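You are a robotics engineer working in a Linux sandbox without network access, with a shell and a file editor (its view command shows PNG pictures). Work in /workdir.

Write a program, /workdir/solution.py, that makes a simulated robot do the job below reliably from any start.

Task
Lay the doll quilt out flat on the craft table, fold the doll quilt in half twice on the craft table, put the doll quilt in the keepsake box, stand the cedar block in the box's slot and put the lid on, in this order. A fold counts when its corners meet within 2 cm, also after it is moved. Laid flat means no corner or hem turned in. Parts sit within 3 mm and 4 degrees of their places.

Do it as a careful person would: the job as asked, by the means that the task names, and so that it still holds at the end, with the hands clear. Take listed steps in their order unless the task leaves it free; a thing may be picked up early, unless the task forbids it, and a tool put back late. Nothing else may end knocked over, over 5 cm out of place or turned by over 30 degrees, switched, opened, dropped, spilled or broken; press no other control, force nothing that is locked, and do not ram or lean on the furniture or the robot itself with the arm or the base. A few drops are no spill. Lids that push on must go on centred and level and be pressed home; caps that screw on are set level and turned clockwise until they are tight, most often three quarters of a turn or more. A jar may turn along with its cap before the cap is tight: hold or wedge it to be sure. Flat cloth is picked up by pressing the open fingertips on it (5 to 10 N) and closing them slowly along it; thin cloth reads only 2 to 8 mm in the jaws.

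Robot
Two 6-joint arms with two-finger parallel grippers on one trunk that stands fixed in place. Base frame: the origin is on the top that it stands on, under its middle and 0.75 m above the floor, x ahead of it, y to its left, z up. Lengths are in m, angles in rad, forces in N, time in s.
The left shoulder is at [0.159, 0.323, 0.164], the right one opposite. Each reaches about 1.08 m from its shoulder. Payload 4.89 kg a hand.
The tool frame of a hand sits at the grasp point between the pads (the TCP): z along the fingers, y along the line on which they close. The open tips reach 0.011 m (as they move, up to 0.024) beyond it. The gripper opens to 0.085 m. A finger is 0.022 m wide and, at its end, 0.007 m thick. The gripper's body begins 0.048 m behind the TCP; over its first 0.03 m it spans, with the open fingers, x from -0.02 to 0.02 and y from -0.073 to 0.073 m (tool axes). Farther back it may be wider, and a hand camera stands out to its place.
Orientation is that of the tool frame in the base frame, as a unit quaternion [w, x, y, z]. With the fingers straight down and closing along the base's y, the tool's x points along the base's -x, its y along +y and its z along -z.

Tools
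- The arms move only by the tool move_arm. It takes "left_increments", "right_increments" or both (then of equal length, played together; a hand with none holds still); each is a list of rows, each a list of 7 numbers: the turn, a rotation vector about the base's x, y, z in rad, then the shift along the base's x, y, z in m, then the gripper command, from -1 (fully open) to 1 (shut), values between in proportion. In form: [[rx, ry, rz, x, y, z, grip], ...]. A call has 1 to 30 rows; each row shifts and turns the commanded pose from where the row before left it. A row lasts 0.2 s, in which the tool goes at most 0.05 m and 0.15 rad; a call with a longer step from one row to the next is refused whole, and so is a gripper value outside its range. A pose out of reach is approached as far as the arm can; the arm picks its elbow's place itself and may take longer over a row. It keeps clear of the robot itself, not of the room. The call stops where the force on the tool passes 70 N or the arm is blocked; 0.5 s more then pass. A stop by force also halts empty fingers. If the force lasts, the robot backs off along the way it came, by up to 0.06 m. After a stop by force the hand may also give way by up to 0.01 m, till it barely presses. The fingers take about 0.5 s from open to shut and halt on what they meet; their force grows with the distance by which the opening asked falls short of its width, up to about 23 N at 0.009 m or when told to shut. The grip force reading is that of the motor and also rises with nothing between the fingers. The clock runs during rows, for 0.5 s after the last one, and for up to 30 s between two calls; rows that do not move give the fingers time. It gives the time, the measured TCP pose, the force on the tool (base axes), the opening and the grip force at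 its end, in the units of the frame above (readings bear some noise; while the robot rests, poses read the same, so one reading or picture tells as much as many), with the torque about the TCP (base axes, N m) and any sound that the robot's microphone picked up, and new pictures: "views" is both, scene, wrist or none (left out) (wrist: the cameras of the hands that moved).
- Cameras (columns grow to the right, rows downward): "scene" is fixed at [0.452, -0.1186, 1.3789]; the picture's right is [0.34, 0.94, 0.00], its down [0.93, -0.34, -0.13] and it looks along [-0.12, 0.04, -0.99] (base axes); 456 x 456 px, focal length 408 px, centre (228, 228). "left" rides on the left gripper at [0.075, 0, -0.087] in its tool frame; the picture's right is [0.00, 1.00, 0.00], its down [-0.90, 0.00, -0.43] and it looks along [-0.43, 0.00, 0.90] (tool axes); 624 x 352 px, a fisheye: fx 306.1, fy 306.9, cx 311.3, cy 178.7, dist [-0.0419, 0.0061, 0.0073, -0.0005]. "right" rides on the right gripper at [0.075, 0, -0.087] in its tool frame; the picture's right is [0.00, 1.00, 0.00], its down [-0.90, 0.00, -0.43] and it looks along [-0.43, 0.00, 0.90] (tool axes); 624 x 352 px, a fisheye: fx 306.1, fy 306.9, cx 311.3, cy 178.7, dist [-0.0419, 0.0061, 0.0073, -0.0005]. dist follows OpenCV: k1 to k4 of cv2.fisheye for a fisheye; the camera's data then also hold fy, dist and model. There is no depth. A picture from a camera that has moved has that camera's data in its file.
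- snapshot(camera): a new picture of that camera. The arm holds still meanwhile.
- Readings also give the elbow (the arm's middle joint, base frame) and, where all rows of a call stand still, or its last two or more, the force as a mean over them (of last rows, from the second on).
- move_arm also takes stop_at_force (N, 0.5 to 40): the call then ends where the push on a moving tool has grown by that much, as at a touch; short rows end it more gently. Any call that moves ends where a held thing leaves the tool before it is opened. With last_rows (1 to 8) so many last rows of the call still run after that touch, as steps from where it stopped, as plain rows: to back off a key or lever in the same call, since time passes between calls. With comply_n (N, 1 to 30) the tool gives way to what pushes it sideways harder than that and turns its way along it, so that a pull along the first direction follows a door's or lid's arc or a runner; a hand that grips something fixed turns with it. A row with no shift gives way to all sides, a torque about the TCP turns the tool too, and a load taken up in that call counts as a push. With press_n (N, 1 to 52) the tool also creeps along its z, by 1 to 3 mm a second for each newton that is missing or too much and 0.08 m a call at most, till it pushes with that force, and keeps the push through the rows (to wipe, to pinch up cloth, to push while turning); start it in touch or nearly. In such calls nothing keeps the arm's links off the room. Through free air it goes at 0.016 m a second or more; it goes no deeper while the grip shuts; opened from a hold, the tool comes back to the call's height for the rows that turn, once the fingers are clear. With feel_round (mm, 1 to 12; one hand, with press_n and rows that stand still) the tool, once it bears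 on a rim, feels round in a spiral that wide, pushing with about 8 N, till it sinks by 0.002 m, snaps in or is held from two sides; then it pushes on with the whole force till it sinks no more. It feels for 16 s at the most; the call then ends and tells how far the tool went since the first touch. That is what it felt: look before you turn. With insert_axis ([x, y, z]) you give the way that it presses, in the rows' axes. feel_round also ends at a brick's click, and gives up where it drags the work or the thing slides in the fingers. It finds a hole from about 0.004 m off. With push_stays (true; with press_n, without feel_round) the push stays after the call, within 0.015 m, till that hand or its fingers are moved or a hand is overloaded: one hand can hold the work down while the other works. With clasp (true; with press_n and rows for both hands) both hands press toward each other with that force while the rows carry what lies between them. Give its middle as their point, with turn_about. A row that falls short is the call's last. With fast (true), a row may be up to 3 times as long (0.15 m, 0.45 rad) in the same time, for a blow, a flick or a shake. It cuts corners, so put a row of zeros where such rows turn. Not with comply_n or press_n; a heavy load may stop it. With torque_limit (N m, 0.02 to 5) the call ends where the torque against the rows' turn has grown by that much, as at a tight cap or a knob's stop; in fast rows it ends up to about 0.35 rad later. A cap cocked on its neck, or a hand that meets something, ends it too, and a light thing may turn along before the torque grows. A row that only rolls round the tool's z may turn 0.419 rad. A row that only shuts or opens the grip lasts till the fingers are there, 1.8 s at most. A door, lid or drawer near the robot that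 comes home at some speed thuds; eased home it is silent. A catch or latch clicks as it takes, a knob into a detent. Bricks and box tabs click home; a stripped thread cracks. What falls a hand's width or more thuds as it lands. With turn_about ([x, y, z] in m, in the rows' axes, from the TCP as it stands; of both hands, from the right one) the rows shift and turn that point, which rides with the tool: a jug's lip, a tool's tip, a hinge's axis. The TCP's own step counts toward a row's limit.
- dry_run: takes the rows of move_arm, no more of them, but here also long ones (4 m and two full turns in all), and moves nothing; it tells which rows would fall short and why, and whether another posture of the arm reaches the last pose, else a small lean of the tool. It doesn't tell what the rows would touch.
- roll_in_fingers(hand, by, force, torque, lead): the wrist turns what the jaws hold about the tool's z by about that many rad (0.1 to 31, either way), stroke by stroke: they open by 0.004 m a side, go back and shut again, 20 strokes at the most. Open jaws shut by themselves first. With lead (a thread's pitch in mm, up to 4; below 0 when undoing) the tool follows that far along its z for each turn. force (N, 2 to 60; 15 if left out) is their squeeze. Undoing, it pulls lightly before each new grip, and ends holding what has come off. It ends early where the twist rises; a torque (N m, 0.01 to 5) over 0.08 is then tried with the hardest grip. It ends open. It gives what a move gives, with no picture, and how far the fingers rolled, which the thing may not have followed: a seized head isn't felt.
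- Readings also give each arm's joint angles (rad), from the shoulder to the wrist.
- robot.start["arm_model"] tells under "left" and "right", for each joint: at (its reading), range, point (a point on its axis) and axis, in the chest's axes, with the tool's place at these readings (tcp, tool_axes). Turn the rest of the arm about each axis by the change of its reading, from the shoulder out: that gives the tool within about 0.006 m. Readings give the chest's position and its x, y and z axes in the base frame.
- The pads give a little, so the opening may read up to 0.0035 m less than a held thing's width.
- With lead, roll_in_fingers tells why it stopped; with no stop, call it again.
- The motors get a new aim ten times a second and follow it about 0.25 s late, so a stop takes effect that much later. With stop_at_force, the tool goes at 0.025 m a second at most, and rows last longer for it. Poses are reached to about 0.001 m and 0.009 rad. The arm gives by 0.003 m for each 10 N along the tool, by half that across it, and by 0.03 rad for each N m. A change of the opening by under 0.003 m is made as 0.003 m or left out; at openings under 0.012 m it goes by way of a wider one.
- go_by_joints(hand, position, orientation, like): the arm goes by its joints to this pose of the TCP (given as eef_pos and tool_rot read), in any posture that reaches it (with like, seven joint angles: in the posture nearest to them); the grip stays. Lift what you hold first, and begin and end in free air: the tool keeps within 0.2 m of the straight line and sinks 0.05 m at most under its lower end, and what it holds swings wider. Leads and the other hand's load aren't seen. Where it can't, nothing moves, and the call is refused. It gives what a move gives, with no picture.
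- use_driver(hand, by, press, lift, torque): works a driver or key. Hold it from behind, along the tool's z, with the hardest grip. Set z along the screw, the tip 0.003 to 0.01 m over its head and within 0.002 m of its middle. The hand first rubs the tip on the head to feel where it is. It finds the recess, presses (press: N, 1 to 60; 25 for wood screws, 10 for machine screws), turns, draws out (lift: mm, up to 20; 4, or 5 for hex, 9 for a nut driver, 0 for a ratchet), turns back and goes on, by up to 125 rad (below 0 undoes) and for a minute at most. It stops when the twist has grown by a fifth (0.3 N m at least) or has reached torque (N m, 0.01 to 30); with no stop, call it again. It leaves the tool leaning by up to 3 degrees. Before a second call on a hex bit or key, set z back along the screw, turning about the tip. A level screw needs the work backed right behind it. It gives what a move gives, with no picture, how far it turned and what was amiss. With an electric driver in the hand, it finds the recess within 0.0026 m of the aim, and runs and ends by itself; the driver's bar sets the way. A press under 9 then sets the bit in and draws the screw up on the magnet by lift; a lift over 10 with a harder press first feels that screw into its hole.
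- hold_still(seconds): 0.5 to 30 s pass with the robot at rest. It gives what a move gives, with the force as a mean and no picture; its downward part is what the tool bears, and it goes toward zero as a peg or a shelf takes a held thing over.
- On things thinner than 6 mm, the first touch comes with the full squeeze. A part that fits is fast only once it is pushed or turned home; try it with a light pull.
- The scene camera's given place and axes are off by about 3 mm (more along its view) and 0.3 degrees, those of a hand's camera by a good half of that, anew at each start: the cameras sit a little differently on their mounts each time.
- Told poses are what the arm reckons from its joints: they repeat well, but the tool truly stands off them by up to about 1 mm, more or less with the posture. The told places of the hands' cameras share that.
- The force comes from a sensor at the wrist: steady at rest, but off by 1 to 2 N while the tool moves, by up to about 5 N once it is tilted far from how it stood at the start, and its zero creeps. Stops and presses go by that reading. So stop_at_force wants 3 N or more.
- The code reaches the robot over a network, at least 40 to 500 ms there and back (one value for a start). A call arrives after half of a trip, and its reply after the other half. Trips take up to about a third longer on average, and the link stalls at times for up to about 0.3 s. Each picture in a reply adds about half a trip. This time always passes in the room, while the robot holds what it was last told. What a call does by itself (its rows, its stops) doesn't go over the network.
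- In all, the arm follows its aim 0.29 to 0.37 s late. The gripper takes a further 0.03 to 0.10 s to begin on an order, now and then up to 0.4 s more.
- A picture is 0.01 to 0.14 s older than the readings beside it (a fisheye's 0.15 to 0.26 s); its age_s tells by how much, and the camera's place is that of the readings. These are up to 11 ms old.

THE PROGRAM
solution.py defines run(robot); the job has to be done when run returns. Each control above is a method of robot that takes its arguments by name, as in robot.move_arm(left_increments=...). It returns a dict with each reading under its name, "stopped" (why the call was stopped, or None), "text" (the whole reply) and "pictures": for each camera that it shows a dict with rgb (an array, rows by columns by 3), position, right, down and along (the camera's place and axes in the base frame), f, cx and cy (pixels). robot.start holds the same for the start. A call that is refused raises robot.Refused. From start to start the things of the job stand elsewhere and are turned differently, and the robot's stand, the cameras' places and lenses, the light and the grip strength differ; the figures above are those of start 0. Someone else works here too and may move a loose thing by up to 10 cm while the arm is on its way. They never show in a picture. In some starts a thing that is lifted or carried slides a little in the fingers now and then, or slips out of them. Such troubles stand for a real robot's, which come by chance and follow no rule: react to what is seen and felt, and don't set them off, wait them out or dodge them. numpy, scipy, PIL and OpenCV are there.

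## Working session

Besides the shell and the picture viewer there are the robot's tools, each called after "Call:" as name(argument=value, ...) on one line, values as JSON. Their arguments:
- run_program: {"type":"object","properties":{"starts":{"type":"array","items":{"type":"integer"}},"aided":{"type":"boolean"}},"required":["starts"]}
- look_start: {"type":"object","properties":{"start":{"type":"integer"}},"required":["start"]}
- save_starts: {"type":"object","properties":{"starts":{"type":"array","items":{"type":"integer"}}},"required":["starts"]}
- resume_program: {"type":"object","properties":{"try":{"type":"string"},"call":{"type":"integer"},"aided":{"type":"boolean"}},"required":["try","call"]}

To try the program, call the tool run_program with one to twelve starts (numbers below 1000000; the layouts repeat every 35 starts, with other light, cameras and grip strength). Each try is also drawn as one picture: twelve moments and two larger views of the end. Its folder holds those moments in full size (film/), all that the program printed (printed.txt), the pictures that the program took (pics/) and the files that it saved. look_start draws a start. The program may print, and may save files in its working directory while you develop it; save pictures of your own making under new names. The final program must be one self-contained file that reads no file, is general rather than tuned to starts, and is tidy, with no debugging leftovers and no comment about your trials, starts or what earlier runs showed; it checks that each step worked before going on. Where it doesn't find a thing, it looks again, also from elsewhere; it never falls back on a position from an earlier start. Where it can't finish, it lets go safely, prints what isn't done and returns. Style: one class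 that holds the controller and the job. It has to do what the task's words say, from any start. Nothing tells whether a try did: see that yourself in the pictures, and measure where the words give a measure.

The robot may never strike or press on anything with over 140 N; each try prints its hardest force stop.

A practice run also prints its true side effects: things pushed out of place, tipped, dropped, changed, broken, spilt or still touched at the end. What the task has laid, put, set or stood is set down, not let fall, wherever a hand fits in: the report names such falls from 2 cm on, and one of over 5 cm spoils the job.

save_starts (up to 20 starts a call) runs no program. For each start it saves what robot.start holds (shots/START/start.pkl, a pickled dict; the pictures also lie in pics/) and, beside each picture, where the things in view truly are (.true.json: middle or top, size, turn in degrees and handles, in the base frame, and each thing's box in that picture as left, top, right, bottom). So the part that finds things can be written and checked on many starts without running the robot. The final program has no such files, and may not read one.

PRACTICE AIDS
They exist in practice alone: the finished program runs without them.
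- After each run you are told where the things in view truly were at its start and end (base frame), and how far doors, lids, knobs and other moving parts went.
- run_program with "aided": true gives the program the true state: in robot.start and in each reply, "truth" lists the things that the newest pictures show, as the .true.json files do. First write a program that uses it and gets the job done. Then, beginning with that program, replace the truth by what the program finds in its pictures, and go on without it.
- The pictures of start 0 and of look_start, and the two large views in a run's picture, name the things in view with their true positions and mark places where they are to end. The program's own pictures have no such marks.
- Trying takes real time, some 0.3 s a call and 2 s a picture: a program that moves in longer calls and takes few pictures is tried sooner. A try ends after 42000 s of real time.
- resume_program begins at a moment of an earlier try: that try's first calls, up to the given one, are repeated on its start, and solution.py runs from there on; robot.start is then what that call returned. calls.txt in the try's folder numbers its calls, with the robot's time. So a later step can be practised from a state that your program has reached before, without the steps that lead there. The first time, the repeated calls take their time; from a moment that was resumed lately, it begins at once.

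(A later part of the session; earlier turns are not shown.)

```bash
cd /workdir && cat src/50_quilt_steps.py src/70_job.py dev/harness.py
```

```text
    # ------------------------------------------------------------------ handling the quilt

    def has_cloth(self, hand):
        return self.jaw[hand] == 0 and 0.0017 < self.opening(hand) < 0.01

    def pinch_edges(self, holds, width, thickness=0.003):
        """For each {hand: (point on an edge, outward bearing, spin)}, sweeps the edge up between the fingers.

        The inner finger presses the cloth down and stays; the outer one bears on the table and closes.
        """
        level, step_up = {hand: 0.035 for hand in holds}, {hand: thickness for hand in holds}

        def at(hand, opening):
            point, outward, spin = holds[hand]
            out = unit(outward)
            lean = out * np.degrees(np.arcsin(step_up[hand] / (opening + 0.007)))
            return self.tip_at(point - out * (width - 0.004), level[hand] + step_up[hand] / 2, spin, lean, opening, -out)

        def load(hand):
            force, torque = self.wrench(hand) - zero[hand]
            return force[2], np.array([-torque[1], torque[0]]) @ unit(holds[hand][1]) / max(force[2], 3)

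        self.move({hand: at(hand, width) for hand in holds}, jaw=width, wait=2)
        zero = {hand: self.wrench(hand) for hand in holds}
        for hand in holds:
            before = self.pose(hand)[2]
            self.touch(hand, 0.045)
            level[hand] += self.pose(hand)[2] - before
        for trial in range(4):
            loads = {hand: load(hand) for hand in holds}
            if trial and all(abs(force - 10) < 2.5 and abs(lever - 0.005) < 0.008 for force, lever in loads.values()):
                break
            steps = {}
            for hand, (force, lever) in loads.items():
                start = at(hand, width)
                level[hand] -= 0.0003 * (10 - force)
                step_up[hand] -= 0.02 * np.clip(lever - 0.005, -0.03, 0.03) * (trial > 0)
                steps[hand] = [(start, width)] + [(at(hand, width), width)] * 3
            self.play(steps)
        self.robot.note('  edge', {h: np.round([level[h] * 1000, step_up[h] * 1000, load(h)[0], load(h)[1] * 1000], 1).tolist() for h in holds})
        # The arm answers later than the fingers, so its rows lead theirs by one.
        openings = np.linspace(width, 0.013, round((width - 0.013) / 0.004) + 1)
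        self.play({hand: [(at(hand, ahead) + [0, 0, 1e-5 * i, 0, 0, 0], opening) for i, (ahead, opening)
                          in enumerate(zip([*openings, 0.013], [width, *openings]))] for hand in holds})
        steps = {}
        for hand in holds:
            start = self.pose(hand)
            eased = start + [*unit(holds[hand][1]) * -0.005, 0.0003 * (load(hand)[0] - 7), 0, 0, 0]
            steps[hand] = [(start, 0.013)] + [(eased, 0.013)] * 2 + [(eased + [0, 0, 1e-4, 0, 0, 0], 0)] * 3
        self.play(steps)
        self.try_move({hand: self.shifted(hand, z=0.004) * [1, 1, 1, 1, 0, 0] for hand in holds}, wait=1)
        self.robot.note('  pinched', {h: self.opening(h) for h in holds})

    def pinch_tops(self, poses):
        """At each {hand: pose}, presses both fingertips on the cloth and gathers its top layer between them."""
        self.travel({hand: [*pose[:2], 0.045, *pose[3:]] for hand, pose in poses.items()}, jaw=0.04)
        for hand in poses:
            self.touch(hand, 0.04)
            self.play({hand: [(self.pose(hand), width) for width in (*np.linspace(0.04, 0, 7), 0, 0)]}, press_n=7)
            self.try_move({hand: self.shifted(hand, z=0.004)})
        self.robot.note('  top pinched', {h: self.opening(h) for h in poses})
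        if not all(map(self.has_cloth, poses)):
            raise RuntimeError("the cloth did not stay in the fingers")

    def take_hem(self, holds):
        """Takes the hem at these points, each hand trying again till it has a good hold."""
        for width in (0.04, 0.044, 0.04, 0.048):
            missing = {hand: hold for hand, hold in holds.items() if not self.has_cloth(hand)}
            if not missing:
                return
            if any(self.jaw[hand] == 0 for hand in missing):
                self.grip(missing, width, rows=2)
            self.travel({hand: [*point, 0.11, spin, 0, 0] for hand, (point, _, spin) in missing.items()},
                        height=0.11 if len(missing) < len(holds) else 0.16, jaw=width)
            for hand, (point, outward, spin) in missing.items():
                self.robot.tag = 'close'
                point, outward = self.confirm_hem(hand, point, outward)
                missing[hand] = point, outward, self.spin_for(hand, point, spin + wrap(outward - spin - 90, 180))
            self.pinch_edges(missing, width)
        if not all(map(self.has_cloth, holds)):
            raise RuntimeError("the hem did not stay in the fingers")

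    def abreast(self, hands, middle, z, spread, across=90):
        """Upright poses side by side, the left hand at the bearing `across` from the right, cameras outward."""
        poses = {}
        for hand in hands:
            point = middle + SIDE[hand] * spread / 2 * unit(across)
            spin = np.clip(across - 180 * (hand == "left"), *self.heading(hand, point) + np.array([-165, 165]))
            poses[hand] = np.array([*point, z, spin, 0, 0])
        return poses

    def move_through(self, stations, **options):
        self.move({hand: [station[hand] for station in stations] for hand in stations[0]}, **options)

    def stretch(self, widest):
        """Draws the left hand away from the right till the cloth between them is taut; gives their distance."""
        offset = (self.pose("left") - self.pose("right"))[:2]
        away = unit(bearing(offset)) * max(widest - length(offset), 0.001)
        self.try_move({"left": self.shifted("left", *away)}, stop_at_force=3)
        return length((self.pose("left") - self.pose("right"))[:2])

    def slip_off(self, hands, way):
        """Opens a little and sweeps on, which also wipes the held edge flat."""
        self.grip(hands, 0.02, rows=2)
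        self.try_move({hand: self.shifted(hand, *0.03 * way, 0.015) for hand in hands}, speed=0.08)
        self.grip(hands, OPEN, rows=3)
        self.try_move({hand: self.shifted(hand, z=0.1) for hand in hands})

    def spread_out(self, hands, toward):
        """Lifts the quilt till it hangs, and draws it out over the table along x."""
        spread = 0.12
        self.move({hand: self.shifted(hand, z=0.03) for hand in hands}, speed=0.1)
        if len(hands) == 2:
            offset = (self.pose("left") - self.pose("right"))[:2]
            middle, spread = (self.pose("left") + self.pose("right"))[:2] / 2, length(offset)
            across = 90 + wrap(bearing(offset) - 90)
            goal = np.array([WORK[0] - 0.08 * toward, WORK[1] + (spread - 0.33) / 4])
            self.move_through([self.abreast(hands, middle + (goal - middle) * t, 0.06 + 0.12 * t, spread,
                                            across + (90 - across) * t) for t in np.linspace(0.2, 1, 5)], speed=0.12)
            spread = self.stretch(QUILT - 0.01)
        self.robot.note('  spread', spread)
        start, end = WORK + np.array([(0.21, 0), (-0.205, 0)] if toward < 0 else [(-0.245, -0.03), (0.17, 0)])
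        self.move_through([self.abreast(hands, start + (end - start) * t, z, spread) for t, z in (
            (0.22, 0.38), (0, 0.42), (0.01, 0.385), (0.145, 0.345), (0.385, 0.27), (0.72, 0.13), (0.93, 0.04),
            (1, 0.031))], speed=0.12)
        self.slip_off(hands, np.array([toward, 0]))

    def smooth(self, view, toward):
        """Draws an open quilt back by the hem that was laid first, which unrolls the hem that was held."""
        corners = view.corners[(WORK[0] - view.corners[:, 0]) * toward > 0.08]
        if (len(corners) != 2 or abs(length(corners[0] - corners[1]) - QUILT) > 0.015
                or view.covered.sum() * view.step ** 2 < 0.7 * QUILT ** 2):
            return False
        across = bearing(corners[0] - corners[1]) % 180
        way, middle = unit(across + 90 * toward), corners.mean(0)
        distance = np.clip(0.22 - abs(middle[0] - 0.44), 0.02, 0.06)
        self.travel(self.abreast(HANDS, middle - 0.012 * way, 0.035, QUILT - 0.11, across), jaw=0)
        for hand in HANDS:
            self.touch(hand, 0.02)
        self.play({hand: [(self.pose(hand), 0)] * 3 for hand in HANDS}, press_n=5)
        self.try_move({hand: self.shifted(hand, *way * distance) for hand in HANDS}, speed=0.04, press_n=5)
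        self.robot.note('  dragged', distance, {h: self.wrench(h)[0] for h in HANDS})
        self.move({hand: self.shifted(hand, z=0.1) for hand in HANDS})
        self.park("right")
        return True

    def flatten(self, folded=False):
        """Spreads the quilt out till it lies flat, and gives its corners."""
        self.robot.tag = 'survey'
        view = self.survey()
        for attempt in range(self.dev_rounds):
            holds, toward = self.choose_holds(view, 0.003 * attempt)
            self.robot.keep((holds, toward))
            try:
                self.park(*(hand for hand in HANDS if hand not in holds))
                if attempt % 4 == 3 * (not folded):
                    self.pinch_tops({hand: [*(point - 0.026 * unit(outward)), 0, spin, 0, 0]
                                     for hand, (point, outward, spin) in holds.items()})
                else:
                    self.take_hem(holds)
                self.spread_out(list(holds), toward)
            except RuntimeError as error:
                print("Spreading the quilt again:", error)
                self.let_go()
            self.park("right")
            self.robot.tag = 'survey'
            view = self.survey()
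            self.robot.note('laid', self.robot.n, self.state['clock'], self.robot.quilt(), 'corners', len(view.corners))
            if self.smooth(view, toward):
                view = self.survey()
                corners = self.flat_corners(view)
                self.robot.note('smoothed', self.robot.n, self.state['clock'], self.robot.quilt(), 'corners', len(view.corners), 'flat', corners is not None)
                if corners is not None:
                    return corners
        raise RuntimeError("the quilt could not be laid flat")

    def fold_once(self, corners):
        """Lifts the quilt by the middles of two hems, so that its halves hang together, and lays them down."""
        field = self.measure_field(corners)
        middles = (field + np.roll(field, -1, 0)) / 2
        axes = bearing(middles - np.roll(middles, 2, 0)) % 360
        across = axes[np.abs(axes - 120).argmin()]
        self.robot.note('  across', across, 'mid err', (field.mean(0) - np.mean(self.robot.truth['doll quilt']['own_corners'], 0)[:2]) * 1000)
        spread = length(middles[0] - middles[2]) if across in axes[::2] else length(middles[1] - middles[3])
        spread += 2 * (BORDER - 0.02)
        self.pinch_tops(self.abreast(HANDS, field.mean(0), 0, spread, across))
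        self.move({hand: self.shifted(hand, z=0.03) for hand in HANDS}, speed=0.1)
        spread = self.stretch(QUILT - 0.02)
        middle = (self.pose("left") + self.pose("right"))[:2] / 2
        goal = FOLDED + [0, 0.17]
        self.robot.note('  spread', spread)
        self.move_through([self.abreast(HANDS, middle + (goal - middle) * t, 0.27, spread, across + (180 - across) * t)
                           for t in np.linspace(0, 1, 7)], speed=0.12, wait=2)
        self.move_through([self.abreast(HANDS, goal - [0, along], z, spread, 180) for along, z in (
            (0, 0.25), (0.02, 0.215), (0.1, 0.16), (0.22, 0.04), (0.25, 0.031))], speed=0.12)
        self.slip_off(HANDS, np.array([0, -1]))

    def take_end(self, outline, layers):
        """Takes all layers of the folded quilt's far edge, and gives the left hand's point on it.

        The right hand pinches the crease beside that edge and raises it. The left one puts a
        finger under the raised edge and runs it along to the hems.
        """
        _, crease, hems, _ = outline
        across = bearing(hems - crease)
        ahead, aside = unit(across - 90), unit(across)
        width = 0.032 + 0.001 * layers
        pinch = crease - 0.022 * ahead
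        self.travel({"left": [*(hems + 0.1 * aside), 0.15, across - 180, 0, 0],
                     "right": [*pinch, 0.1, across - 90, 0, 0]}, jaw=width)
        self.pinch_edges({"right": (pinch, across + 180, across - 90)}, width, 0.002 + 0.0005 * layers)
        self.dev_snap('pinched')
        if not self.has_cloth("right"):
            raise RuntimeError("the crease did not stay in the fingers")
        self.move({"right": [self.tip_at(pinch + 0.025 * aside + inward * unit(across + 27), z, across - 90, -lean * aside)
                             for inward, z, lean in ((0.008, 0.04, 15), (0.025, 0.085, 35))]}, speed=0.1)
        self.dev_snap('raised')

        def under(point, z, opening=0.07):
            return self.tip_at(point, z, across - 180, 48 * ahead, opening, ahead)

        entry, hold = crease + 0.086 * aside, hems - 0.005 * aside - 0.036 * ahead
        self.move({"left": [under(entry + 0.03 * ahead, 0.03), under(entry + 0.015 * ahead, 0.0065)]}, jaw=0.07)
        entry -= 0.038 * ahead
        self.move({"left": [under(entry, 0.0065), under(0.7 * entry + 0.3 * hold, 0.016), under(hold, 0.016)]},
                  speed=0.05)
        self.dev_snap('traced')
        openings = [*np.linspace(0.07, 0.012, 6), 0.003, 0, 0, 0, 0]
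        self.play({"left": [(under(hold, 0.016, ahead_of), opening)
                            for ahead_of, opening in zip(openings, [0.07, *openings])]})
        self.dev_snap('shut')
        return hold, np.hypot((hold - pinch) @ aside - 0.047, 0.069) - 0.01

    def fold_twice(self, outline):
        """Carries the far end of the half-folded quilt over onto its near end."""
        start, spread = self.take_end(outline, 2)
        if not self.has_cloth("left"):
            raise RuntimeError("the quilt's far end is not in the fingers")
        across = bearing(outline[3] - outline[0])
        ahead, aside = unit(across - 90), unit(across)

        def station(t, corner):
            point = start + (corner - 0.02 * aside + 0.027 * ahead - start) * t
            z = 0.016 + 0.2 * min(t, 1 - t)
            return {"left": self.tip_at(point, z, across - 180, (48 - 73 * t) * ahead),
                    "right": self.tip_at(point - spread * aside, z + 0.002, across - 90 + 180 * t,
                                         -(35 + 15 * np.sin(np.pi * t)) * aside)}

        corner = outline[3]
        self.move({"right": station(0, corner)["right"]}, speed=0.1)
        self.dev_snap('lowered')
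        self.move_through([station(t, corner) for t in np.linspace(0.125, 0.75, 6)], speed=0.1)
        self.dev_snap('apex')
        corner = self.sight_corner("left", corner, across)
        self.robot.note('  corner', corner)
        self.move_through([station(t, corner) for t in (0.875, 1)], speed=0.1)
        self.dev_snap('down')
        self.slide_off({"left": [*-0.03 * ahead, 0.018], "right": [*-0.03 * aside, 0.018]})

    def slide_off(self, shifts):
        self.grip(HANDS, 0.018, rows=2)
        self.try_move({hand: self.shifted(hand, *shift) for hand, shift in shifts.items()}, speed=0.06)
        self.dev_snap('off')
        self.try_move({hand: self.shifted(hand, z=0.11) for hand in HANDS})

    def stroke(self, hand, outline, level=0.0):
        """Strokes the top layer lightly toward the corners, which takes the waves out of it."""
        across = bearing(outline[3] - outline[0])
        start, end = (self.tip_at(point, level + 0.007, across - 180 * (hand == "left"))
                      for point in placed(np.array([*outline[3], across - 90]), [(0.09, -0.02), (0, -0.012)]))
        self.travel({hand: start + [0, 0, 0.02, 0, 0, 0]}, jaw=0)
        self.try_move({hand: [start, end]}, stop_at_force=8)
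        self.move({hand: self.shifted(hand, z=0.1)})

    def box_quilt(self, outline):
        """Lifts the folded quilt by its crease and draws it over the box's near rim onto the floor."""
        start, spread = self.take_end(outline, 4)
        if not self.has_cloth("left"):
            raise RuntimeError("the quilt's crease is not in the fingers")

        def station(middle, z, across, hang, lean_left, lean_right):
            ahead, aside = unit(across - 90), unit(across)
            return {"left": self.tip_at(middle + spread / 2 * aside, z, across - 180, lean_left * (1 - hang) * ahead),
                    "right": self.tip_at(middle - spread / 2 * aside, z + 0.003, across - 90 + 90 * hang,
                                         -(lean_right + (50 - lean_right) * hang) * aside)}

        across = bearing(outline[2] - outline[1])
        start = start - spread / 2 * unit(across)
        self.move({"right": station(start, 0.02, across, 0, 48, 35)["right"]}, speed=0.1)
        self.move_through([station(start - back * unit(across - 90), z, across, hang, 48, 35) for back, z, hang in (
            (0.01, 0.06, 0.4), (0.04, 0.13, 0.8), (0.06, 0.19, 1), (0.06, 0.26, 1))], speed=0.1)
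        self.dev_snap('hang')
        across = 90 + wrap(self.box[2], 180)
        ahead, goal = unit(across - 90), placed(self.box, (0, -0.019))
        self.move(station(goal - 0.17 * ahead, 0.26, across, 1, 0, 10), speed=0.1, wait=4)
        self.dev_snap('before')
        self.move_through([station(goal + along * ahead, z, across, hang, 0, 10) for along, z, hang in (
            (-0.17, 0.17, 1), (-0.1, 0.15, 1), (-0.04, 0.105, 0.7), (0, 0.07, 0.4), (0.05, 0.024, 0))], speed=0.08)
        self.dev_snap('down')
        self.slide_off({"left": [*0.035 * ahead, 0.028], "right": [*-0.025 * unit(across), 0.023]})

    def dev_snap(self, tag):
        R = self.robot
        old, R.tag = R.tag, tag
        for h in HANDS: R.snapshot(camera=h)
        c = np.array(R.truth['doll quilt']['own_corners'])
        tips = [self.pose(h)[:3] + attitude(*self.pose(h)[3:])[:, 2] * self.overhang(self.opening(h)) for h in HANDS]
        R.note('   ', tag, R.n, 'tips', *np.round(np.array(tips) * 1000).astype(int).tolist(), 'w', *[self.opening(h) for h in HANDS], 'f', *[self.wrench(h)[0] for h in HANDS], 'corners', *np.round(c * 1000).astype(int).tolist())
        R.tag = old
    # ------------------------------------------------------------------ the job

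    def let_go(self):
        """Sets down whatever the hands hold and draws them back."""
        laden = [hand for hand in HANDS if self.jaw[hand] == 0 and 0.0005 < self.opening(hand) < 0.012]
        if laden and self.pose(laden[0])[2] > 0.07:
            over = np.clip(WORK - np.mean([self.pose(hand)[:2] for hand in laden], 0), -0.1, 0.1)
            self.try_move({hand: self.shifted(hand, *over, 0.06 - self.pose(hand)[2]) for hand in laden}, speed=0.12)
        for hand in HANDS:
            if self.jaw[hand] == 0 and self.opening(hand) > 0.012:
                self.touch(hand, self.pose(hand)[2])
        for hand in HANDS:
            self.grip([hand], min(OPEN, self.opening(hand) + 0.02))
        self.try_move({hand: self.shifted(hand, z=max(0, 0.15 - self.pose(hand)[2])) for hand in HANDS}, speed=0.1)
        self.park(*HANDS)

    def persist(self, step, tries):
        for _ in range(tries):
            try:
                return step()
            except RuntimeError as error:
                print("Trying again:", error)
                self.let_go()
        raise RuntimeError("too many tries")
import sys,pickle,time;sys.path.insert(0,'/workdir/dev')
from job import *
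import job
np.set_printoptions(precision=3,suppress=True,linewidth=200)
def variant():
    f='/workdir/dev/counter';n=int(open(f).read());open(f,'w').write(str(n+1));return n
class Spy:
    def __init__(s,r): s.r=r;s.start=r.start;s.Refused=r.Refused;s.truth={};s.n=0;s.tag='';s.log=open('log.txt','w')
    def note(s,*a): print(*a,file=s.log,flush=True)
    def quilt(s):
        q=s.truth.get('doll quilt')
        return q and (q['lies_open'],q['top_z'])
    def keep(s,o): pickle.dump(o,open(f'k{s.n:02d}.pkl','wb'))
    def __getattr__(s,name):
        def f(**k):
            o=getattr(s.r,name)(**k)
            for t in o.get('truth') or []:
                if 'centre' in t: s.truth[t['name']]=t
            if name=='snapshot':
                s.n+=1;pickle.dump(o,open(f'p{s.n:02d}_{s.tag}.pkl','wb'))
            for l in o['text'].split('\n'):
                if 'reach' in l or 'sound' in l or 'heard' in l: s.note('   !',s.n,s.tag,l[:160])
            if o.get('stopped') and 'as was asked' not in o['stopped']: s.note('   stopped',s.n,s.tag,o['stopped'][:120])
            return o
        return f
def err(J,name,place,period=180):
    t=J.robot.truth.get(name)
    return t and np.round([*(place[:2]-t['centre'][:2])*1000,wrap(place[2]-t['yaw'],period)],1)
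def st(J,h): return f"{h[0]} {J.pose(h)} f{J.state[h+'_wrist_force']} t{J.state[h+'_torque']} w{J.opening(h)}"

def guarded(f):
    import traceback
    def run(robot):
        try: f(robot)
        except Exception as e: print('EXC',repr(e)[:150],[f'{x.name}:{x.lineno}' for x in traceback.extract_tb(e.__traceback__)][-5:])
    return run
def clear_quilt(J):
    c=J.robot.truth['doll quilt']['centre'];J.travel({'right':[c[0],c[1],0.07,90,0,0]},jaw=OPEN);J.touch('right',0.045,6);J.grip(['right'],0)
    J.try_move({'right':[[c[0],c[1],0.12,90,0,0],[0.25,-0.05,0.12,90,0,0],[0.2,-0.1,0.06,90,0,0]]});J.grip(['right'],OPEN);J.park('right')
def spread(R):
    c=np.array(R.truth['doll quilt']['own_corners']);return round(length(c[:,None]-c).max()*1000),np.round((c-c.mean(0))*1000).astype(int).tolist(),R.quilt()
def pairs(R):
    c=np.array(R.truth['doll quilt']['own_corners']);c=c[np.argsort(c[:,0])];return np.round((c[::2]-c[1::2])*1000).astype(int).tolist(),R.quilt()
```

```bash
cd /workdir && cat src/40_find_rigid.py src/60_rigid_steps.py; cat dev/build.py; python dev/build.py
```

```text
    # ------------------------------------------------------------------ finding box, lid and block

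    def match_outline(self, picture, z, spot):
        """The rough place of the box's or the lid's outline near the spot, or None."""
        points = self.grid(spot, 0.44, 0.005)
        wood = self.wood(self.sample(picture, points, z)) * (points[..., 0] > 0.12)
        offsets = self.grid((0, 0), 0.23, 0.005)
        best, score = None, 0.4
        for yaw in range(0, 180, 5):
            beyond = gap(np.array([0, 0, yaw]), offsets)
            inner, outer = (beyond < 0) & (beyond > -0.03), (beyond > 0) & (beyond < 0.02)
            match = cv2.filter2D(wood, -1, inner / inner.sum() - outer / outer.sum(),
                                 borderType=cv2.BORDER_CONSTANT)
            match[length(points - spot[:2]) > 0.25] = 0
            if match.max() > score:
                best, score = np.array([*points.reshape(-1, 2)[match.argmax()], yaw]), match.max()
        return best

    def fit_outline(self, picture, z, place):
        """Fits the outline's four edges; gives the place and the share of the edges that agree."""
        normals = np.repeat([(1, 0), (-1, 0), (0, 1), (0, -1)], 20, 0)
        tangents = normals[:, ::-1] * [-1, 1]
        edge = (normals + tangents * np.tile(np.linspace(-0.9, 0.9, 20), 4)[:, None]) * BOX_HALF
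        model = np.column_stack([normals, (tangents * -edge).sum(1), np.ones(len(edge))])
        for reach in (0.02, 0.008):
            across = np.arange(-reach, reach, 0.0005)
            points = (edge[:, None, None] + normals[:, None, None] * across[:, None, None]
                      + tangents[:, None, None] * np.linspace(-0.005, 0.005, 7)[:, None])
            colour = self.sample(picture, placed(place, points), z).mean(2)
            profile = np.clip(colour[..., 0] + colour[..., 1], -0.05, 0.35)
            slope = cv2.GaussianBlur(-np.gradient(profile, axis=1), (13, 1), 2.5)
            found = across[slope.argmax(1)]
            fit = least_squares(lambda p: model @ p - found, np.zeros(4), loss="cauchy", f_scale=0.001)
            place = np.array([*placed(place, fit.x[:2]), place[2] + np.degrees(fit.x[2])])
        self.dev_grow = fit.x[3]
        return place, np.mean((np.abs(fit.fun) < 0.002) & (slope.max(1) > 0.005)) * (abs(fit.x[3]) < 0.006)

    def has_knob(self, picture, z, place):
        ring = unit(np.arange(0, 360, 15))[None]
        knob, beside, around = (self.sample(picture, place[:2] + ring * radius, z + KNOB)[0]
                                for radius in (0.009, 0.026, 0.07))
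        return (np.median(beside, 0) - np.median(knob, 0))[:2].sum() > 0.1 and np.mean(self.wood(around) > 0.3) > 0.7

    def toward_slot(self, picture, box):
        """The empty box's place, with the yaw chosen so that the slot lies on its +y side."""
        points = self.grid((0, SLOT_OFFSET), (0.036, 0.007), 0.001)

        def crossings(place):
            shade = np.median(self.sample(picture, placed(place, points), SLOT_Z)[..., 2], 1)
            return np.sum((shade[2:] - shade[:-2]) ** 2)

        return max(box, box + [0, 0, 180], key=crossings)

    def find(self, hand, spot, lid, z, exact=False):
        """The place of the lid or the box whose outline lies at height z, looked for about the spot.

        An exact place is the mean of two views half a turn apart, in which the errors of the
        camera's mounting cancel.
        """
        for step in ((0, 0), (0.06, -0.12), (0.06, 0.12), (0, 0)):
            aim, spin = np.asarray(spot[:2]) + step, None
            for _ in range(3):
                picture = self.look(hand, aim, z + 0.4, spin)
                place = self.match_outline(picture, z, aim)
                if place is None:
                    break
                place, share = self.fit_outline(picture, z, place)
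                if share > 0.6 and length(place[:2] - aim) < 0.07 and self.has_knob(picture, z, place) == lid:
                    if len(spot) > 2:
                        place[2] = spot[2] + wrap(place[2] - spot[2], 180)
                    elif not lid:
                        place = self.toward_slot(picture, place)
                    if not exact:
                        return place
                    views = [self.fit_outline(self.look(hand, place, z + 0.36, place[2] + turn), z, place)
                             for turn in (0, 180)]
                    if min(share for _, share in views) > 0.6:
                        return np.mean([place for place, _ in views], 0)
                aim, spin = place[:2], self.spin_for(hand, place, place[2], 180)
        raise RuntimeError("the %s was not found" % ("lid" if lid else "box"))

    def find_box(self, exact=False):
        self.box = self.find("right", self.box, False, RIM_Z, exact)

    def find_lid(self, exact=False):
        self.lid = self.find("left", self.lid, True, LID_Z, exact)

    def find_knob(self, hand, spot):
        """The top of the lid's knob, which also tells where a lid is that does not lie flat."""
        pictures = [self.look(hand, spot[:2] + 0.07 * unit(turn), 0.38) for turn in (0, 120, 240)]
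        points, levels = self.grid(spot, 0.22, 0.002), np.arange(0.04, 0.115, 0.004)
        radius = length(self.grid((0, 0), 0.04, 0.002))
        knob, around = radius < 0.013, (radius > 0.018) & (radius < 0.04)
        match = np.array([np.min([cv2.filter2D(self.sample(picture, points, z)[..., :2].sum(-1), -1,
                                               around / around.sum() - knob / knob.sum())
                                  for picture in pictures], 0) for z in levels])
        if match.max() < 0.1:
            raise RuntimeError("the lid's knob was not found")
        level, row, column = np.unravel_index(match.argmax(), match.shape)
        return np.array([*points[row, column], levels[level]])

    def block_pixels(self, picture, spot, within):
        """The pixels of the cedar-coloured patch of the block's size nearest to the spot, or None."""
        scale = length(picture["position"] - [*spot[:2], 0.03]) / picture["f"]
        red, blue, bright = np.moveaxis(picture["colour"], -1, 0)
        glare = np.clip((picture["rgb"][..., 0] - 235.0) / 15, 0, 1)
        cedar = (np.minimum(red - 0.04, red + blue / 2) > 0.11 - 0.11 * glare) & (blue < 0.08)
        # Against the box or the lid, the block shows only by being lighter than the wood around it.
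        wood = np.zeros(red.shape, np.float32)
        for place, z in ((self.lid, 0), (self.lid, LID_Z), (self.box, 0), (self.box, RIM_Z)):
            points = placed(place, self.grid((0, 0), BOX_HALF + 0.003, 0.002)).reshape(-1, 2)
            pixels = self.project(picture, np.insert(points, 2, z, 1)).astype(np.int32)
            cv2.polylines(wood, pixels[:, None, None].repeat(2, 1), False, 1, 5)
        wood *= (red > -0.02) & (blue < 0.08)
        glow = np.maximum(red + 0.6 * bright - 0.3 * blue, -0.2)
        usual = cv2.GaussianBlur(np.dstack([glow * wood, wood]), (0, 0), 0.035 / scale)
        cedar &= (wood == 0) | (glow > usual[..., 0] / (usual[..., 1] + 1e-6) + 0.13)
        count, labels, stats, middles = cv2.connectedComponentsWithStats(cv2.erode(np.uint8(cedar), np.ones((4, 4))))
        area = stats[:, cv2.CC_STAT_AREA] * scale ** 2
        off = length(middles - self.project(picture, np.array([*spot[:2], 0.03]))) * scale
        fitting = [i for i in range(1, count) if 0.0002 < area[i] < 0.005 and off[i] < within]
        if not fitting:
            return None
        # The patch is grown through glare and shade up to the next edge.
        away = cv2.distanceTransform(np.uint8(labels != min(fitting, key=off.__getitem__)), cv2.DIST_L2, 3)
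        unsure = (away < 4) | (away * scale < 0.035) & ((glare > 0.3) & (red + blue > -0.12) | (wood > 0))
        seeds = np.where(away == 0, 1, np.where(unsure, 0, 2)).astype(np.int32)
        return np.argwhere(cv2.watershed(np.ascontiguousarray(picture["rgb"]), seeds) == 1)[:, ::-1]

    def fit_block(self, views, spot):
        """The block's middle and axes (length, thickness, height) that match its outline in all views."""
        corners = BLOCK / 2 * np.array([(i, j, k) for i in (-1, 1) for j in (-1, 1) for k in (-1, 1)])
        directions = unit(np.arange(0, 360, 15)).T
        extents = [(pixels @ directions).max(0) for _, pixels in views]
        ground = 0.014 if max(gap(self.box, spot) < 0, gap(self.lid, spot) < 0) else 0.002

        def middle(p):
            return np.array([*p[:2] * 0.1, ground + np.abs(Rotation.from_rotvec(p[2:5]).as_matrix()[2]) @ BLOCK / 2])

        def misfit(p):
            points = middle(p) + Rotation.from_rotvec(p[2:5]).apply(corners)
            return np.concatenate([((self.project(picture, points) + p[6:]) @ directions).max(0) + p[5] - extent
                                   for (picture, _), extent in zip(views, extents)])

        guesses = [Rotation.from_euler("ZXY", [yaw, *tip], degrees=True).as_rotvec()
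                   for yaw in range(0, 180, 45) for tip in ((0, 0), (90, 0), (0, 90))]
        fit = min((least_squares(misfit, [*spot * 10, *guess, 0, 0, 0], loss="soft_l1", max_nfev=40)
                   for guess in guesses), key=lambda fit: fit.cost)
        fit = least_squares(misfit, fit.x, loss="cauchy", max_nfev=40)
        self.dev_fit = np.median(np.abs(fit.fun)), *fit.x[5:]
        if np.median(np.abs(fit.fun)) > 2 or abs(fit.x[5]) > 6:
            return None
        return middle(fit.x), Rotation.from_rotvec(fit.x[2:5]).as_matrix()

    def measure_block(self, hand, spot):
        """The block's middle and axes from views round the spot, or None."""
        views = []
        for turn in (-135, -45, 45, 135):
            self.travel({hand: [*spot, 0.19, self.heading(hand, spot) + turn, 0, 0]}, jaw=OPEN)
            picture = self.snap(hand)
            pixels = self.block_pixels(picture, spot, 0.04)
            if pixels is not None:
                views.append((picture, pixels))
        return self.fit_block(views, spot) if len(views) > 1 else None

    def find_block(self):
        """The hand that reaches the block, and the block's middle and axes."""
        for hand, place in (("left", (0.6, 0.38)), ("right", HANDOVER), ("right", self.box[:2]),
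                            ("left", (0.5, 0.25)), ("right", (0.3, -0.15))):
            picture = self.look(hand, place, 0.42)
            pixels = self.block_pixels(picture, place, 0.25)
            if pixels is not None:
                points = self.grid(place, 0.35, 0.003).reshape(-1, 2)
                off = length(self.project(picture, np.insert(points, 2, 0.025, 1)) - pixels.mean(0))
                spot = points[off.argmin()]
                nearer = "left" if spot[1] > HANDOVER[1] + 0.05 else "right"
                if nearer != hand:
                    self.park(hand)
                hand = nearer
                block = self.measure_block(hand, spot)
                if block is not None:
                    return hand, block
            self.park(hand)
        raise RuntimeError("the cedar block was not found")

    def block_is_slotted(self):
        """Whether a light face of the block's size hides the slot, which is dark when empty."""
        self.find_box()
        picture = self.look("right", placed(self.box, (0, SLOT_OFFSET)), 0.3)
        top, *beside = (np.median(self.sample(picture, placed(self.box, self.grid(
            (x, SLOT_OFFSET), (0.018, 0.004), 0.002)), FLOOR_Z + BLOCK[2]) @ [1, 0, 1]) for x in (0, -0.055, 0.055))
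        self.robot.note("slotted", top - np.mean(beside), top, np.array(beside))
        return top > np.mean(beside) + 0.13
    # ------------------------------------------------------------------ box, lid and block

    def slide_box(self, goal):
        """Takes the box by a long wall and slides it to the goal."""
        for _ in range(5):
            self.find_box()
            turn = wrap(goal[2] - self.box[2], 180)
            if length(goal[:2] - self.box[:2]) < 0.015 and abs(turn) < 5:
                return
            outward = self.box[2] + (180 if abs(wrap(self.box[2] + turn / 2)) > 90 else 0)
            spin = self.spin_for("right", self.box, outward + 90 + turn / 2, 180) - turn / 2
            path = [[*(self.box[:2] + (goal[:2] - self.box[:2]) * min(1, 2 * t)
                       + unit(outward + turn * t) * (BOX_HALF[0] - 0.004)), RIM_Z - 0.004, spin + turn * t, 0, 0]
                    for t in np.linspace(0, 1, 9)]
            self.travel({"right": np.add(path[0], [0, 0, 0.04, 0, 0, 0])}, jaw=0.035)
            if not self.touch("right", 0.04, force=8):
                self.grip(["right"], 0)
                if 0.004 < self.opening("right") < 0.014:
                    self.try_move({"right": path[1:]}, speed=0.06)
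                    self.box = np.array([*goal[:2], self.box[2] + turn])
                self.grip(["right"], 0.035)
            self.move({"right": self.shifted("right", z=0.08)})
        raise RuntimeError("the box could not be slid to its place")

    def make_room(self):
        """Moves the box, and the lid if need be, off the part of the table on which the quilt is spread."""
        self.slide_box(BOX_ASIDE)
        self.park("right")
        self.find_lid()
        if placed(self.lid, BOX_HALF * [(1, 1), (1, -1), (-1, 1), (-1, -1)])[:, 1].min() < WORK[1] + 0.225:
            turn = wrap(-self.lid[2], 90)
            self.take_knob("left", [*self.lid[:2], LID_Z + KNOB], self.heading("left", self.lid))
            self.lay_lid("left", LID_ASIDE, turn, 0.1)
            self.find_lid()

    def set_down(self, hand, depth, width):
        """Lowers what the hand holds till it is borne, lets go and draws back."""
        if not self.touch(hand, depth):
            raise RuntimeError("nothing bore what was being set down")
        self.release(hand, width)

    def release(self, hand, width):
        self.grip([hand], width)
        self.move({hand: self.shifted(hand, *attitude(*self.pose(hand)[3:])[:, 2] * -0.07)}, speed=0.1)

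    def take_block(self, hand, middle, axes):
        """Grips the block, and gives the lean at which it then stands upright."""
        axes = axes * np.copysign(1, axes[2])
        top = axes[2].argmax()
        across = 1 if top == 0 else 0
        spin = self.spin_for(hand, middle, bearing(axes[:, across]) + 90, 180)
        lean = unit(bearing(axes[:, top])) * np.degrees(np.arccos(min(axes[2, top], 1)))
        lean *= length(lean) > 9 and gap(self.box, middle) > 0
        if top != 2:
            middle, lean = middle - 0.003 * axes[:, top], lean - 20 * unit(spin)
        pose = self.tip_at(middle[:2], middle[2], spin, lean, BLOCK[across])
        above = pose - [*attitude(*pose[3:])[:, 2] * 0.035, 0, 0, 0]
        self.travel({hand: above}, height=0.13, jaw=BLOCK[across] + 0.018)
        self.try_move({hand: pose}, stop_at_force=5)
        if self.pose(hand)[2] > pose[2] + 0.008:
            raise RuntimeError("the fingers met something over the block")
        self.grip([hand], 0)
        if abs(self.opening(hand) - BLOCK[across]) > 0.004:
            raise RuntimeError("the cedar block is not in the fingers")
        return 0 if top == 2 else 70

    def stand_block(self, hand, lean, height):
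        """Stands the held block upright where both hands reach it."""
        width = self.opening(hand)
        goal = self.tip_at(HANDOVER, BLOCK[2] / 2 + 0.014, 0, (lean, 0), width)
        self.travel({hand: goal}, height=height, speed=0.12)
        self.set_down(hand, 0.03, width + 0.02)

    def put_block(self):
        """Stands the cedar block in the box's slot."""
        if self.block_is_slotted():
            return
        self.park("right")
        hand, block = self.find_block()
        self.robot.note('block', block[0], block[1][2], np.round(self.dev_fit, 1), self.robot.truth['cedar block'])
        if hand == "left" or abs(block[1][2, 2]) < 0.98 or gap(self.box, block[0]) < 0.05:
            self.stand_block(hand, self.take_block(hand, *block), 0.095 if hand == "left" else 0.125)
            self.park(hand)
            block = self.measure_block("right", HANDOVER)
            if block is None or abs(block[1][2, 2]) < 0.98:
                raise RuntimeError("the cedar block does not stand where it was set down")
        self.find_box(exact=True)
        self.take_block("right", *block)
        z = self.pose("right")[2] + FLOOR_Z
        slot = placed(self.box, (0, SLOT_OFFSET))
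        spin = self.spin_for("right", slot, self.box[2] + 90, 180)
        self.travel({"right": [*slot, z + 0.065, spin, 0, 0]}, height=z + 0.075, speed=0.1, wait=2)
        self.touch("right", 0.07)
        self.robot.note('touch', self.pose("right")[2] - z)
        if 0.008 < self.pose("right")[2] - z < 0.03:
            self.play({"right": [(self.pose("right"), 0)] * 3}, press_n=8, feel_round=5)
            self.robot.note('felt', self.pose("right")[2] - z)
        if self.pose("right")[2] - z > 0.008 or not self.state["stopped"]:
            self.stand_block("right", 0, 0.125)
            raise RuntimeError("the cedar block did not go into the slot")
        self.release("right", BLOCK[0] + 0.012)
        if not self.block_is_slotted():
            raise RuntimeError("the cedar block is not in the slot")

    def take_knob(self, hand, top, spin):
        """Takes the lid by its knob, whose top is at this point."""
        self.travel({hand: [*top[:2], top[2] + 0.035, spin, 0, 0]}, jaw=0.05)
        self.touch(hand, 0.039, force=8)
        if self.pose(hand)[2] > top[2] + 0.013:
            raise RuntimeError("the fingers met something over the lid")
        self.grip([hand], 0)
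        if not 0.02 < self.opening(hand) < 0.04:
            raise RuntimeError("the lid's knob is not in the fingers")

    def carry_lid(self, hand, goal, height):
        try:
            self.travel({hand: goal}, height=height, speed=0.1, wait=2)
        finally:
            self.lid = self.pose(hand)[:2]

    def lay_lid(self, hand, point, turn, height):
        """Carries the held lid to this point of the table, turning it on the way, and lays it down."""
        self.carry_lid(hand, [*point[:2], LID_Z + KNOB + 0.02, self.pose(hand)[3] + turn, 0, 0], height)
        self.set_down(hand, 0.035, 0.05)
        self.park(hand)

    def free_lid(self):
        """Lays a lid that has come to rest against the box, or askew on it, flat on the table."""
        hand = "left" if self.lid[1] > 0.1 else "right"
        top = self.find_knob(hand, self.lid)
        self.take_knob(hand, top, self.spin_for(hand, top, bearing(self.box[:2] - top[:2]) + 90, 180))
        self.lay_lid(hand, (0.36, max(0.28, self.box[1] + 0.42)), 0, 0.17)

    def seat_lid(self, z, spin):
        """Dips one corner of the held lid into the box, pushes it against both walls and levels it."""
        first, second = (np.array([*unit(spin + turn), 0, 0, 0, 0]) for turn in (45, 135))
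        over = np.array([*self.box[:2], z + 0.024, spin, *2 * unit(spin + 90)])
        self.carry_lid("left", over - 0.003 * (first + second), z + 0.035)
        self.touch("left", 0.022)
        pose = self.pose("left")
        self.try_move({"left": [pose + 0.009 * first, pose + 0.009 * (first + second)]}, speed=0.008, wait=2)
        pose = self.pose("left") - 0.002 * (first + second)
        self.try_move({"left": [*pose[:2], pose[2] - 0.009, spin, 0, 0]}, speed=0.008, wait=2)
        self.try_move({"left": self.shifted("left", z=0.002)}, wait=2)
        self.release("left", 0.05)

    def put_lid(self):
        """Sets the lid on the box."""
        try:
            self.find_lid(exact=True)
        except RuntimeError:
            self.park("left")
            self.free_lid()
            self.find_lid(exact=True)
        self.park("left")
        self.find_box(exact=True)
        self.park("right")
        rest, turn = self.lid, wrap(self.box[2] - self.lid[2], 180)
        middle = self.heading("left", (self.lid + self.box) / 2) - turn / 2
        spin = middle + wrap(self.lid[2] + 45 - middle, 90)
        self.take_knob("left", [*self.lid[:2], LID_Z + KNOB], spin)
        self.seat_lid(self.pose("left")[2] + LID_RISE, spin + turn)
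        self.grip(["left"], 0)
        self.touch("left", 0.06, force=8)
        top = self.pose("left")[:3] - [0, 0, self.overhang(0)]
        self.robot.note("knob", top)
        self.move({"left": self.shifted("left", z=0.03)})
        rise = top[2] - (LID_Z + LID_RISE + KNOB)
        if rise > 0.002:
            self.take_knob("left", top, spin + turn)
            self.lay_lid("left", rest, -turn, top[2] + 0.025)
        if abs(rise) > 0.002:
            raise RuntimeError("the lid is not home on the box")
import glob
open('/workdir/dev/job.py','w').write('\n'.join(open(f).read() for f in sorted(glob.glob('/workdir/src/*.py'))))
```

Call:
run_program(starts=[2,6,7,16,25,31], aided=true)

```text
start 2: the program ran to its end; ended at 473 s after 202 calls; force stops 0; side effects: none; picture: runs/088_start2/film.png
truly, at the start (base frame, m): doll quilt middle [0.447, 0.121, 0.021], its own corners [[0.457, 0.089, 0.001], [0.557, 0.158, 0.007], [0.499, 0.234, 0.001], [0.356, 0.017, 0.001]], 29% lying open; craft table top [0.29, 0.1, 0.0], turned 90.0 degrees; keepsake box top [0.486, -0.197, 0.006], turned 104.0 degrees; keepsake box middle [0.468, -0.201, 0.032], turned 104.0 degrees; cedar block middle [0.601, 0.369, 0.03], turned 90.0 degrees; keepsake box lid middle [0.387, 0.477, 0.022], turned 96.0 degrees; cedar block board middle [0.601, 0.369, 0.004], turned 90.0 degrees
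truly, at the end (base frame, m): doll quilt middle [0.504, -0.294, 0.012], its own corners [[0.417, -0.202, 0.009], [0.424, -0.196, 0.007], [0.434, -0.194, 0.007], [0.397, -0.25, 0.027]], 27% lying open; craft table top [0.29, 0.1, 0.0], turned 90.0 degrees; keepsake box top [0.521, -0.29, 0.006], turned 179.0 degrees; keepsake box middle [0.52, -0.309, 0.032], turned 179.0 degrees; cedar block middle [0.601, 0.369, 0.03], turned 90.0 degrees; keepsake box lid middle [0.387, 0.477, 0.022], turned 96.0 degrees; cedar block board middle [0.601, 0.369, 0.004], turned 90.0 degrees
([[-1, 6, 2], [-1, 8, 2]], (0.5, 0.018))
(15, [[-2, 1, 0], [-3, 0, -2], [-1, -5, -3], [7, 5, 4]], (0.26, 0.016))
(14, [[-2, 0, 0], [-2, -1, -1], [2, -5, -3], [3, 7, 4]], (0.27, 0.016))
(69, [[-1, 9, -4], [6, 14, -6], [16, 16, -6], [-21, -39, 14]], (0.27, 0.036))
(70, [[-1, 9, -4], [6, 15, -6], [16, 17, -6], [-21, -39, 14]], (0.27, 0.036)) 471.9

start 6: the program ran to its end; ended at 337 s after 139 calls; force stops 0; side effects: none; picture: runs/088_start6/film.png
truly, at the start (base frame, m): doll quilt middle [0.513, 0.026, 0.021], its own corners [[0.524, -0.013, 0.001], [0.612, 0.051, 0.006], [0.565, 0.143, 0.001], [0.413, -0.085, 0.013]], 30% lying open; craft table top [0.34, 0.05, 0.0], turned 90.0 degrees; keepsake box top [0.505, -0.27, 0.006], turned -7.0 degrees; keepsake box middle [0.507, -0.251, 0.032], turned -7.0 degrees; cedar block middle [0.693, 0.288, 0.027], turned 126.0 degrees; keepsake box lid middle [0.428, 0.441, 0.022], turned 105.0 degrees
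truly, at the end (base frame, m): doll quilt middle [0.339, -0.199, 0.014], its own corners [[0.366, -0.346, 0.001], [0.335, -0.012, 0.025], [0.348, 0.009, 0.016], [0.315, -0.337, 0.001]], 26% lying open; craft table top [0.34, 0.05, 0.0], turned 90.0 degrees; keepsake box top [0.52, -0.331, 0.006], turned -1.0 degrees; keepsake box middle [0.52, -0.312, 0.032], turned -1.0 degrees; cedar block middle [0.693, 0.288, 0.027], turned 126.0 degrees; keepsake box lid middle [0.331, 0.55, 0.022], turned 90.0 degrees
([[-4, -6, -2], [-7, -12, -1]], (0.51, 0.019))
EXC RuntimeError('the folded quilt is not where it was laid') ['run:34', 'run:10', 'measure_folded:669', 'see_folded:660']

start 7: the program ran to its end; ended at 478 s after 213 calls; force stops 0; side effects: none; picture: runs/088_start7/film.png
truly, at the start (base frame, m): doll quilt middle [0.455, 0.159, 0.021], its own corners [[0.479, 0.128, 0.001], [0.546, 0.246, 0.024], [0.453, 0.302, 0.001], [0.377, 0.055, 0.001]], 29% lying open; craft table top [0.29, 0.1, 0.0], turned 90.0 degrees; keepsake box top [0.454, -0.221, 0.006], turned -71.0 degrees; keepsake box middle [0.472, -0.215, 0.032], turned -71.0 degrees; cedar block middle [0.639, 0.422, 0.03], turned 22.0 degrees; keepsake box lid middle [0.378, 0.467, 0.022], turned 100.0 degrees
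truly, at the end (base frame, m): doll quilt middle [0.492, -0.307, 0.01], its own corners [[0.396, -0.227, 0.01], [0.399, -0.224, 0.009], [0.405, -0.219, 0.007], [0.396, -0.23, 0.014]], 26% lying open; craft table top [0.29, 0.1, 0.0], turned 90.0 degrees; keepsake box top [0.516, -0.325, 0.006], turned -3.0 degrees; keepsake box middle [0.517, -0.306, 0.032], turned -3.0 degrees; cedar block middle [0.639, 0.422, 0.03], turned 22.0 degrees; keepsake box lid middle [0.378, 0.467, 0.022], turned 100.0 degrees; cedar block board middle [0.623, 0.373, 0.004], turned 97.0 degrees
([[0, 4, 2], [0, 6, 1]], (0.51, 0.013))
(9, [[-5, -3, 0], [1, 2, -1], [1, -1, -3], [2, 2, 3]], (0.26, 0.017))
(9, [[-4, -4, 0], [2, 4, -1], [3, 1, -3], [-1, -1, 3]], (0.26, 0.017))
(15, [[-4, -2, 0], [0, 2, -1], [7, 5, -3], [-3, -5, 3]], (0.26, 0.023))
(16, [[-3, -2, 0], [0, 1, -1], [6, 6, -3], [-3, -5, 4]], (0.26, 0.024)) 477.2

start 16: the program ran to its end; ended at 457 s after 200 calls; force stops 0; side effects: doll quilt is still touched; picture: runs/088_start16/film.png
truly, at the start (base frame, m): doll quilt middle [0.436, 0.098, 0.021], its own corners [[0.458, 0.078, 0.001], [0.523, 0.206, 0.018], [0.443, 0.186, 0.001], [0.346, -0.017, 0.001]], 27% lying open; craft table top [0.29, 0.1, 0.0], turned 90.0 degrees; keepsake box top [0.505, -0.235, 0.006], turned 10.0 degrees; keepsake box middle [0.501, -0.217, 0.032], turned 10.0 degrees; cedar block middle [0.633, 0.353, 0.03], turned 120.0 degrees; keepsake box lid middle [0.372, 0.477, 0.022], turned 105.0 degrees; cedar block board middle [0.608, 0.365, 0.004], turned 84.0 degrees
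truly, at the end (base frame, m): doll quilt middle [0.353, 0.03, 0.021], its own corners [[0.256, 0.099, 0.007], [0.261, 0.099, 0.001], [0.272, 0.078, 0.009], [0.256, 0.085, 0.004]], 20% lying open; craft table top [0.29, 0.1, 0.0], turned 90.0 degrees; keepsake box middle [0.52, -0.314, 0.032], turned 1.0 degrees; keepsake box lid middle [0.372, 0.477, 0.022], turned 105.0 degrees; cedar block board middle [0.608, 0.365, 0.004], turned 84.0 degrees
([[-4, 2, 7], [-6, 7, 1]], (0.51, 0.015))
(11, [[0, 1, 0], [4, 0, -4], [2, 3, 2], [-5, -4, 1]], (0.26, 0.017))
(11, [[0, 2, 0], [4, 0, -4], [0, 2, 3], [-5, -4, 1]], (0.26, 0.017))
EXC RuntimeError("the quilt's crease is not in the fingers") ['run:34', 'run:13', 'box_quilt:963']

start 25: the program ran to its end; ended at 584 s after 264 calls; force stops 0; side effects: none; picture: runs/088_start25/film.png
truly, at the start (base frame, m): doll quilt middle [0.417, 0.044, 0.02], its own corners [[0.438, 0.013, 0.001], [0.511, 0.097, 0.007], [0.396, 0.168, 0.001], [0.307, -0.068, 0.002]], 28% lying open; craft table top [0.34, 0.05, 0.0], turned 90.0 degrees; keepsake box top [0.467, -0.24, 0.006], turned -86.0 degrees; keepsake box middle [0.486, -0.239, 0.032], turned -86.0 degrees; cedar block middle [0.605, 0.406, 0.009], turned 96.0 degrees; keepsake box lid middle [0.407, 0.426, 0.022], turned -162.0 degrees
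truly, at the end (base frame, m): doll quilt middle [0.513, -0.313, 0.01], its own corners [[0.426, -0.231, 0.015], [0.432, -0.213, 0.009], [0.438, -0.21, 0.008], [0.423, -0.231, 0.018]], 27% lying open; craft table top [0.34, 0.05, 0.0], turned 90.0 degrees; keepsake box top [0.519, -0.326, 0.006], turned -2.0 degrees; keepsake box middle [0.52, -0.307, 0.032], turned -2.0 degrees; cedar block middle [0.605, 0.406, 0.009], turned 96.0 degrees; keepsake box lid middle [0.331, 0.55, 0.022], turned 180.0 degrees; cedar block board middle [0.679, 0.351, 0.004], turned 98.0 degrees
([[-3, -2, -1], [-3, 3, 1]], (0.51, 0.013))
(17, [[-5, -8, 7], [0, 2, -5], [1, 2, -6], [5, 5, 5]], (0.26, 0.017))
(14, [[-4, -6, 4], [2, 3, -3], [2, 3, -5], [0, 2, 3]], (0.26, 0.014))
(25, [[-5, -9, 4], [2, 8, -5], [7, 11, -5], [-3, -9, 6]], (0.27, 0.024))
(28, [[-4, -10, 2], [2, 8, -4], [8, 11, -5], [-7, -10, 5]], (0.27, 0.025)) 583.8

start 31: the program ran to its end; ended at 474 s after 198 calls; force stops 0; side effects: none; picture: runs/088_start31/film.png
truly, at the start (base frame, m): doll quilt middle [0.408, 0.044, 0.021], its own corners [[0.422, 0.023, 0.001], [0.496, 0.139, 0.018], [0.42, 0.165, 0.001], [0.329, -0.071, 0.002]], 26% lying open; craft table top [0.29, 0.1, 0.0], turned 90.0 degrees; keepsake box top [0.452, -0.285, 0.006], turned -174.0 degrees; keepsake box middle [0.454, -0.303, 0.032], turned -174.0 degrees; cedar block middle [0.608, 0.41, 0.03], turned 37.0 degrees; keepsake box lid middle [0.354, 0.48, 0.022], turned -83.0 degrees; cedar block board middle [0.624, 0.384, 0.004], turned 94.0 degrees
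truly, at the end (base frame, m): doll quilt middle [0.417, 0.049, 0.002], its own corners [[0.225, -0.134, 0.001], [0.596, -0.131, 0.001], [0.601, 0.228, 0.001], [0.247, 0.238, 0.006]], 95% lying open; craft table top [0.29, 0.1, 0.0], turned 90.0 degrees; keepsake box top [0.52, -0.299, 0.006], turned -179.0 degrees; keepsake box middle [0.521, -0.318, 0.032], turned -179.0 degrees; cedar block middle [0.608, 0.41, 0.03], turned 37.0 degrees; keepsake box lid middle [0.354, 0.48, 0.022], turned -83.0 degrees
EXC RuntimeError('the quilt could not be laid flat') ['run:34', 'run:7', 'flatten:859']
```

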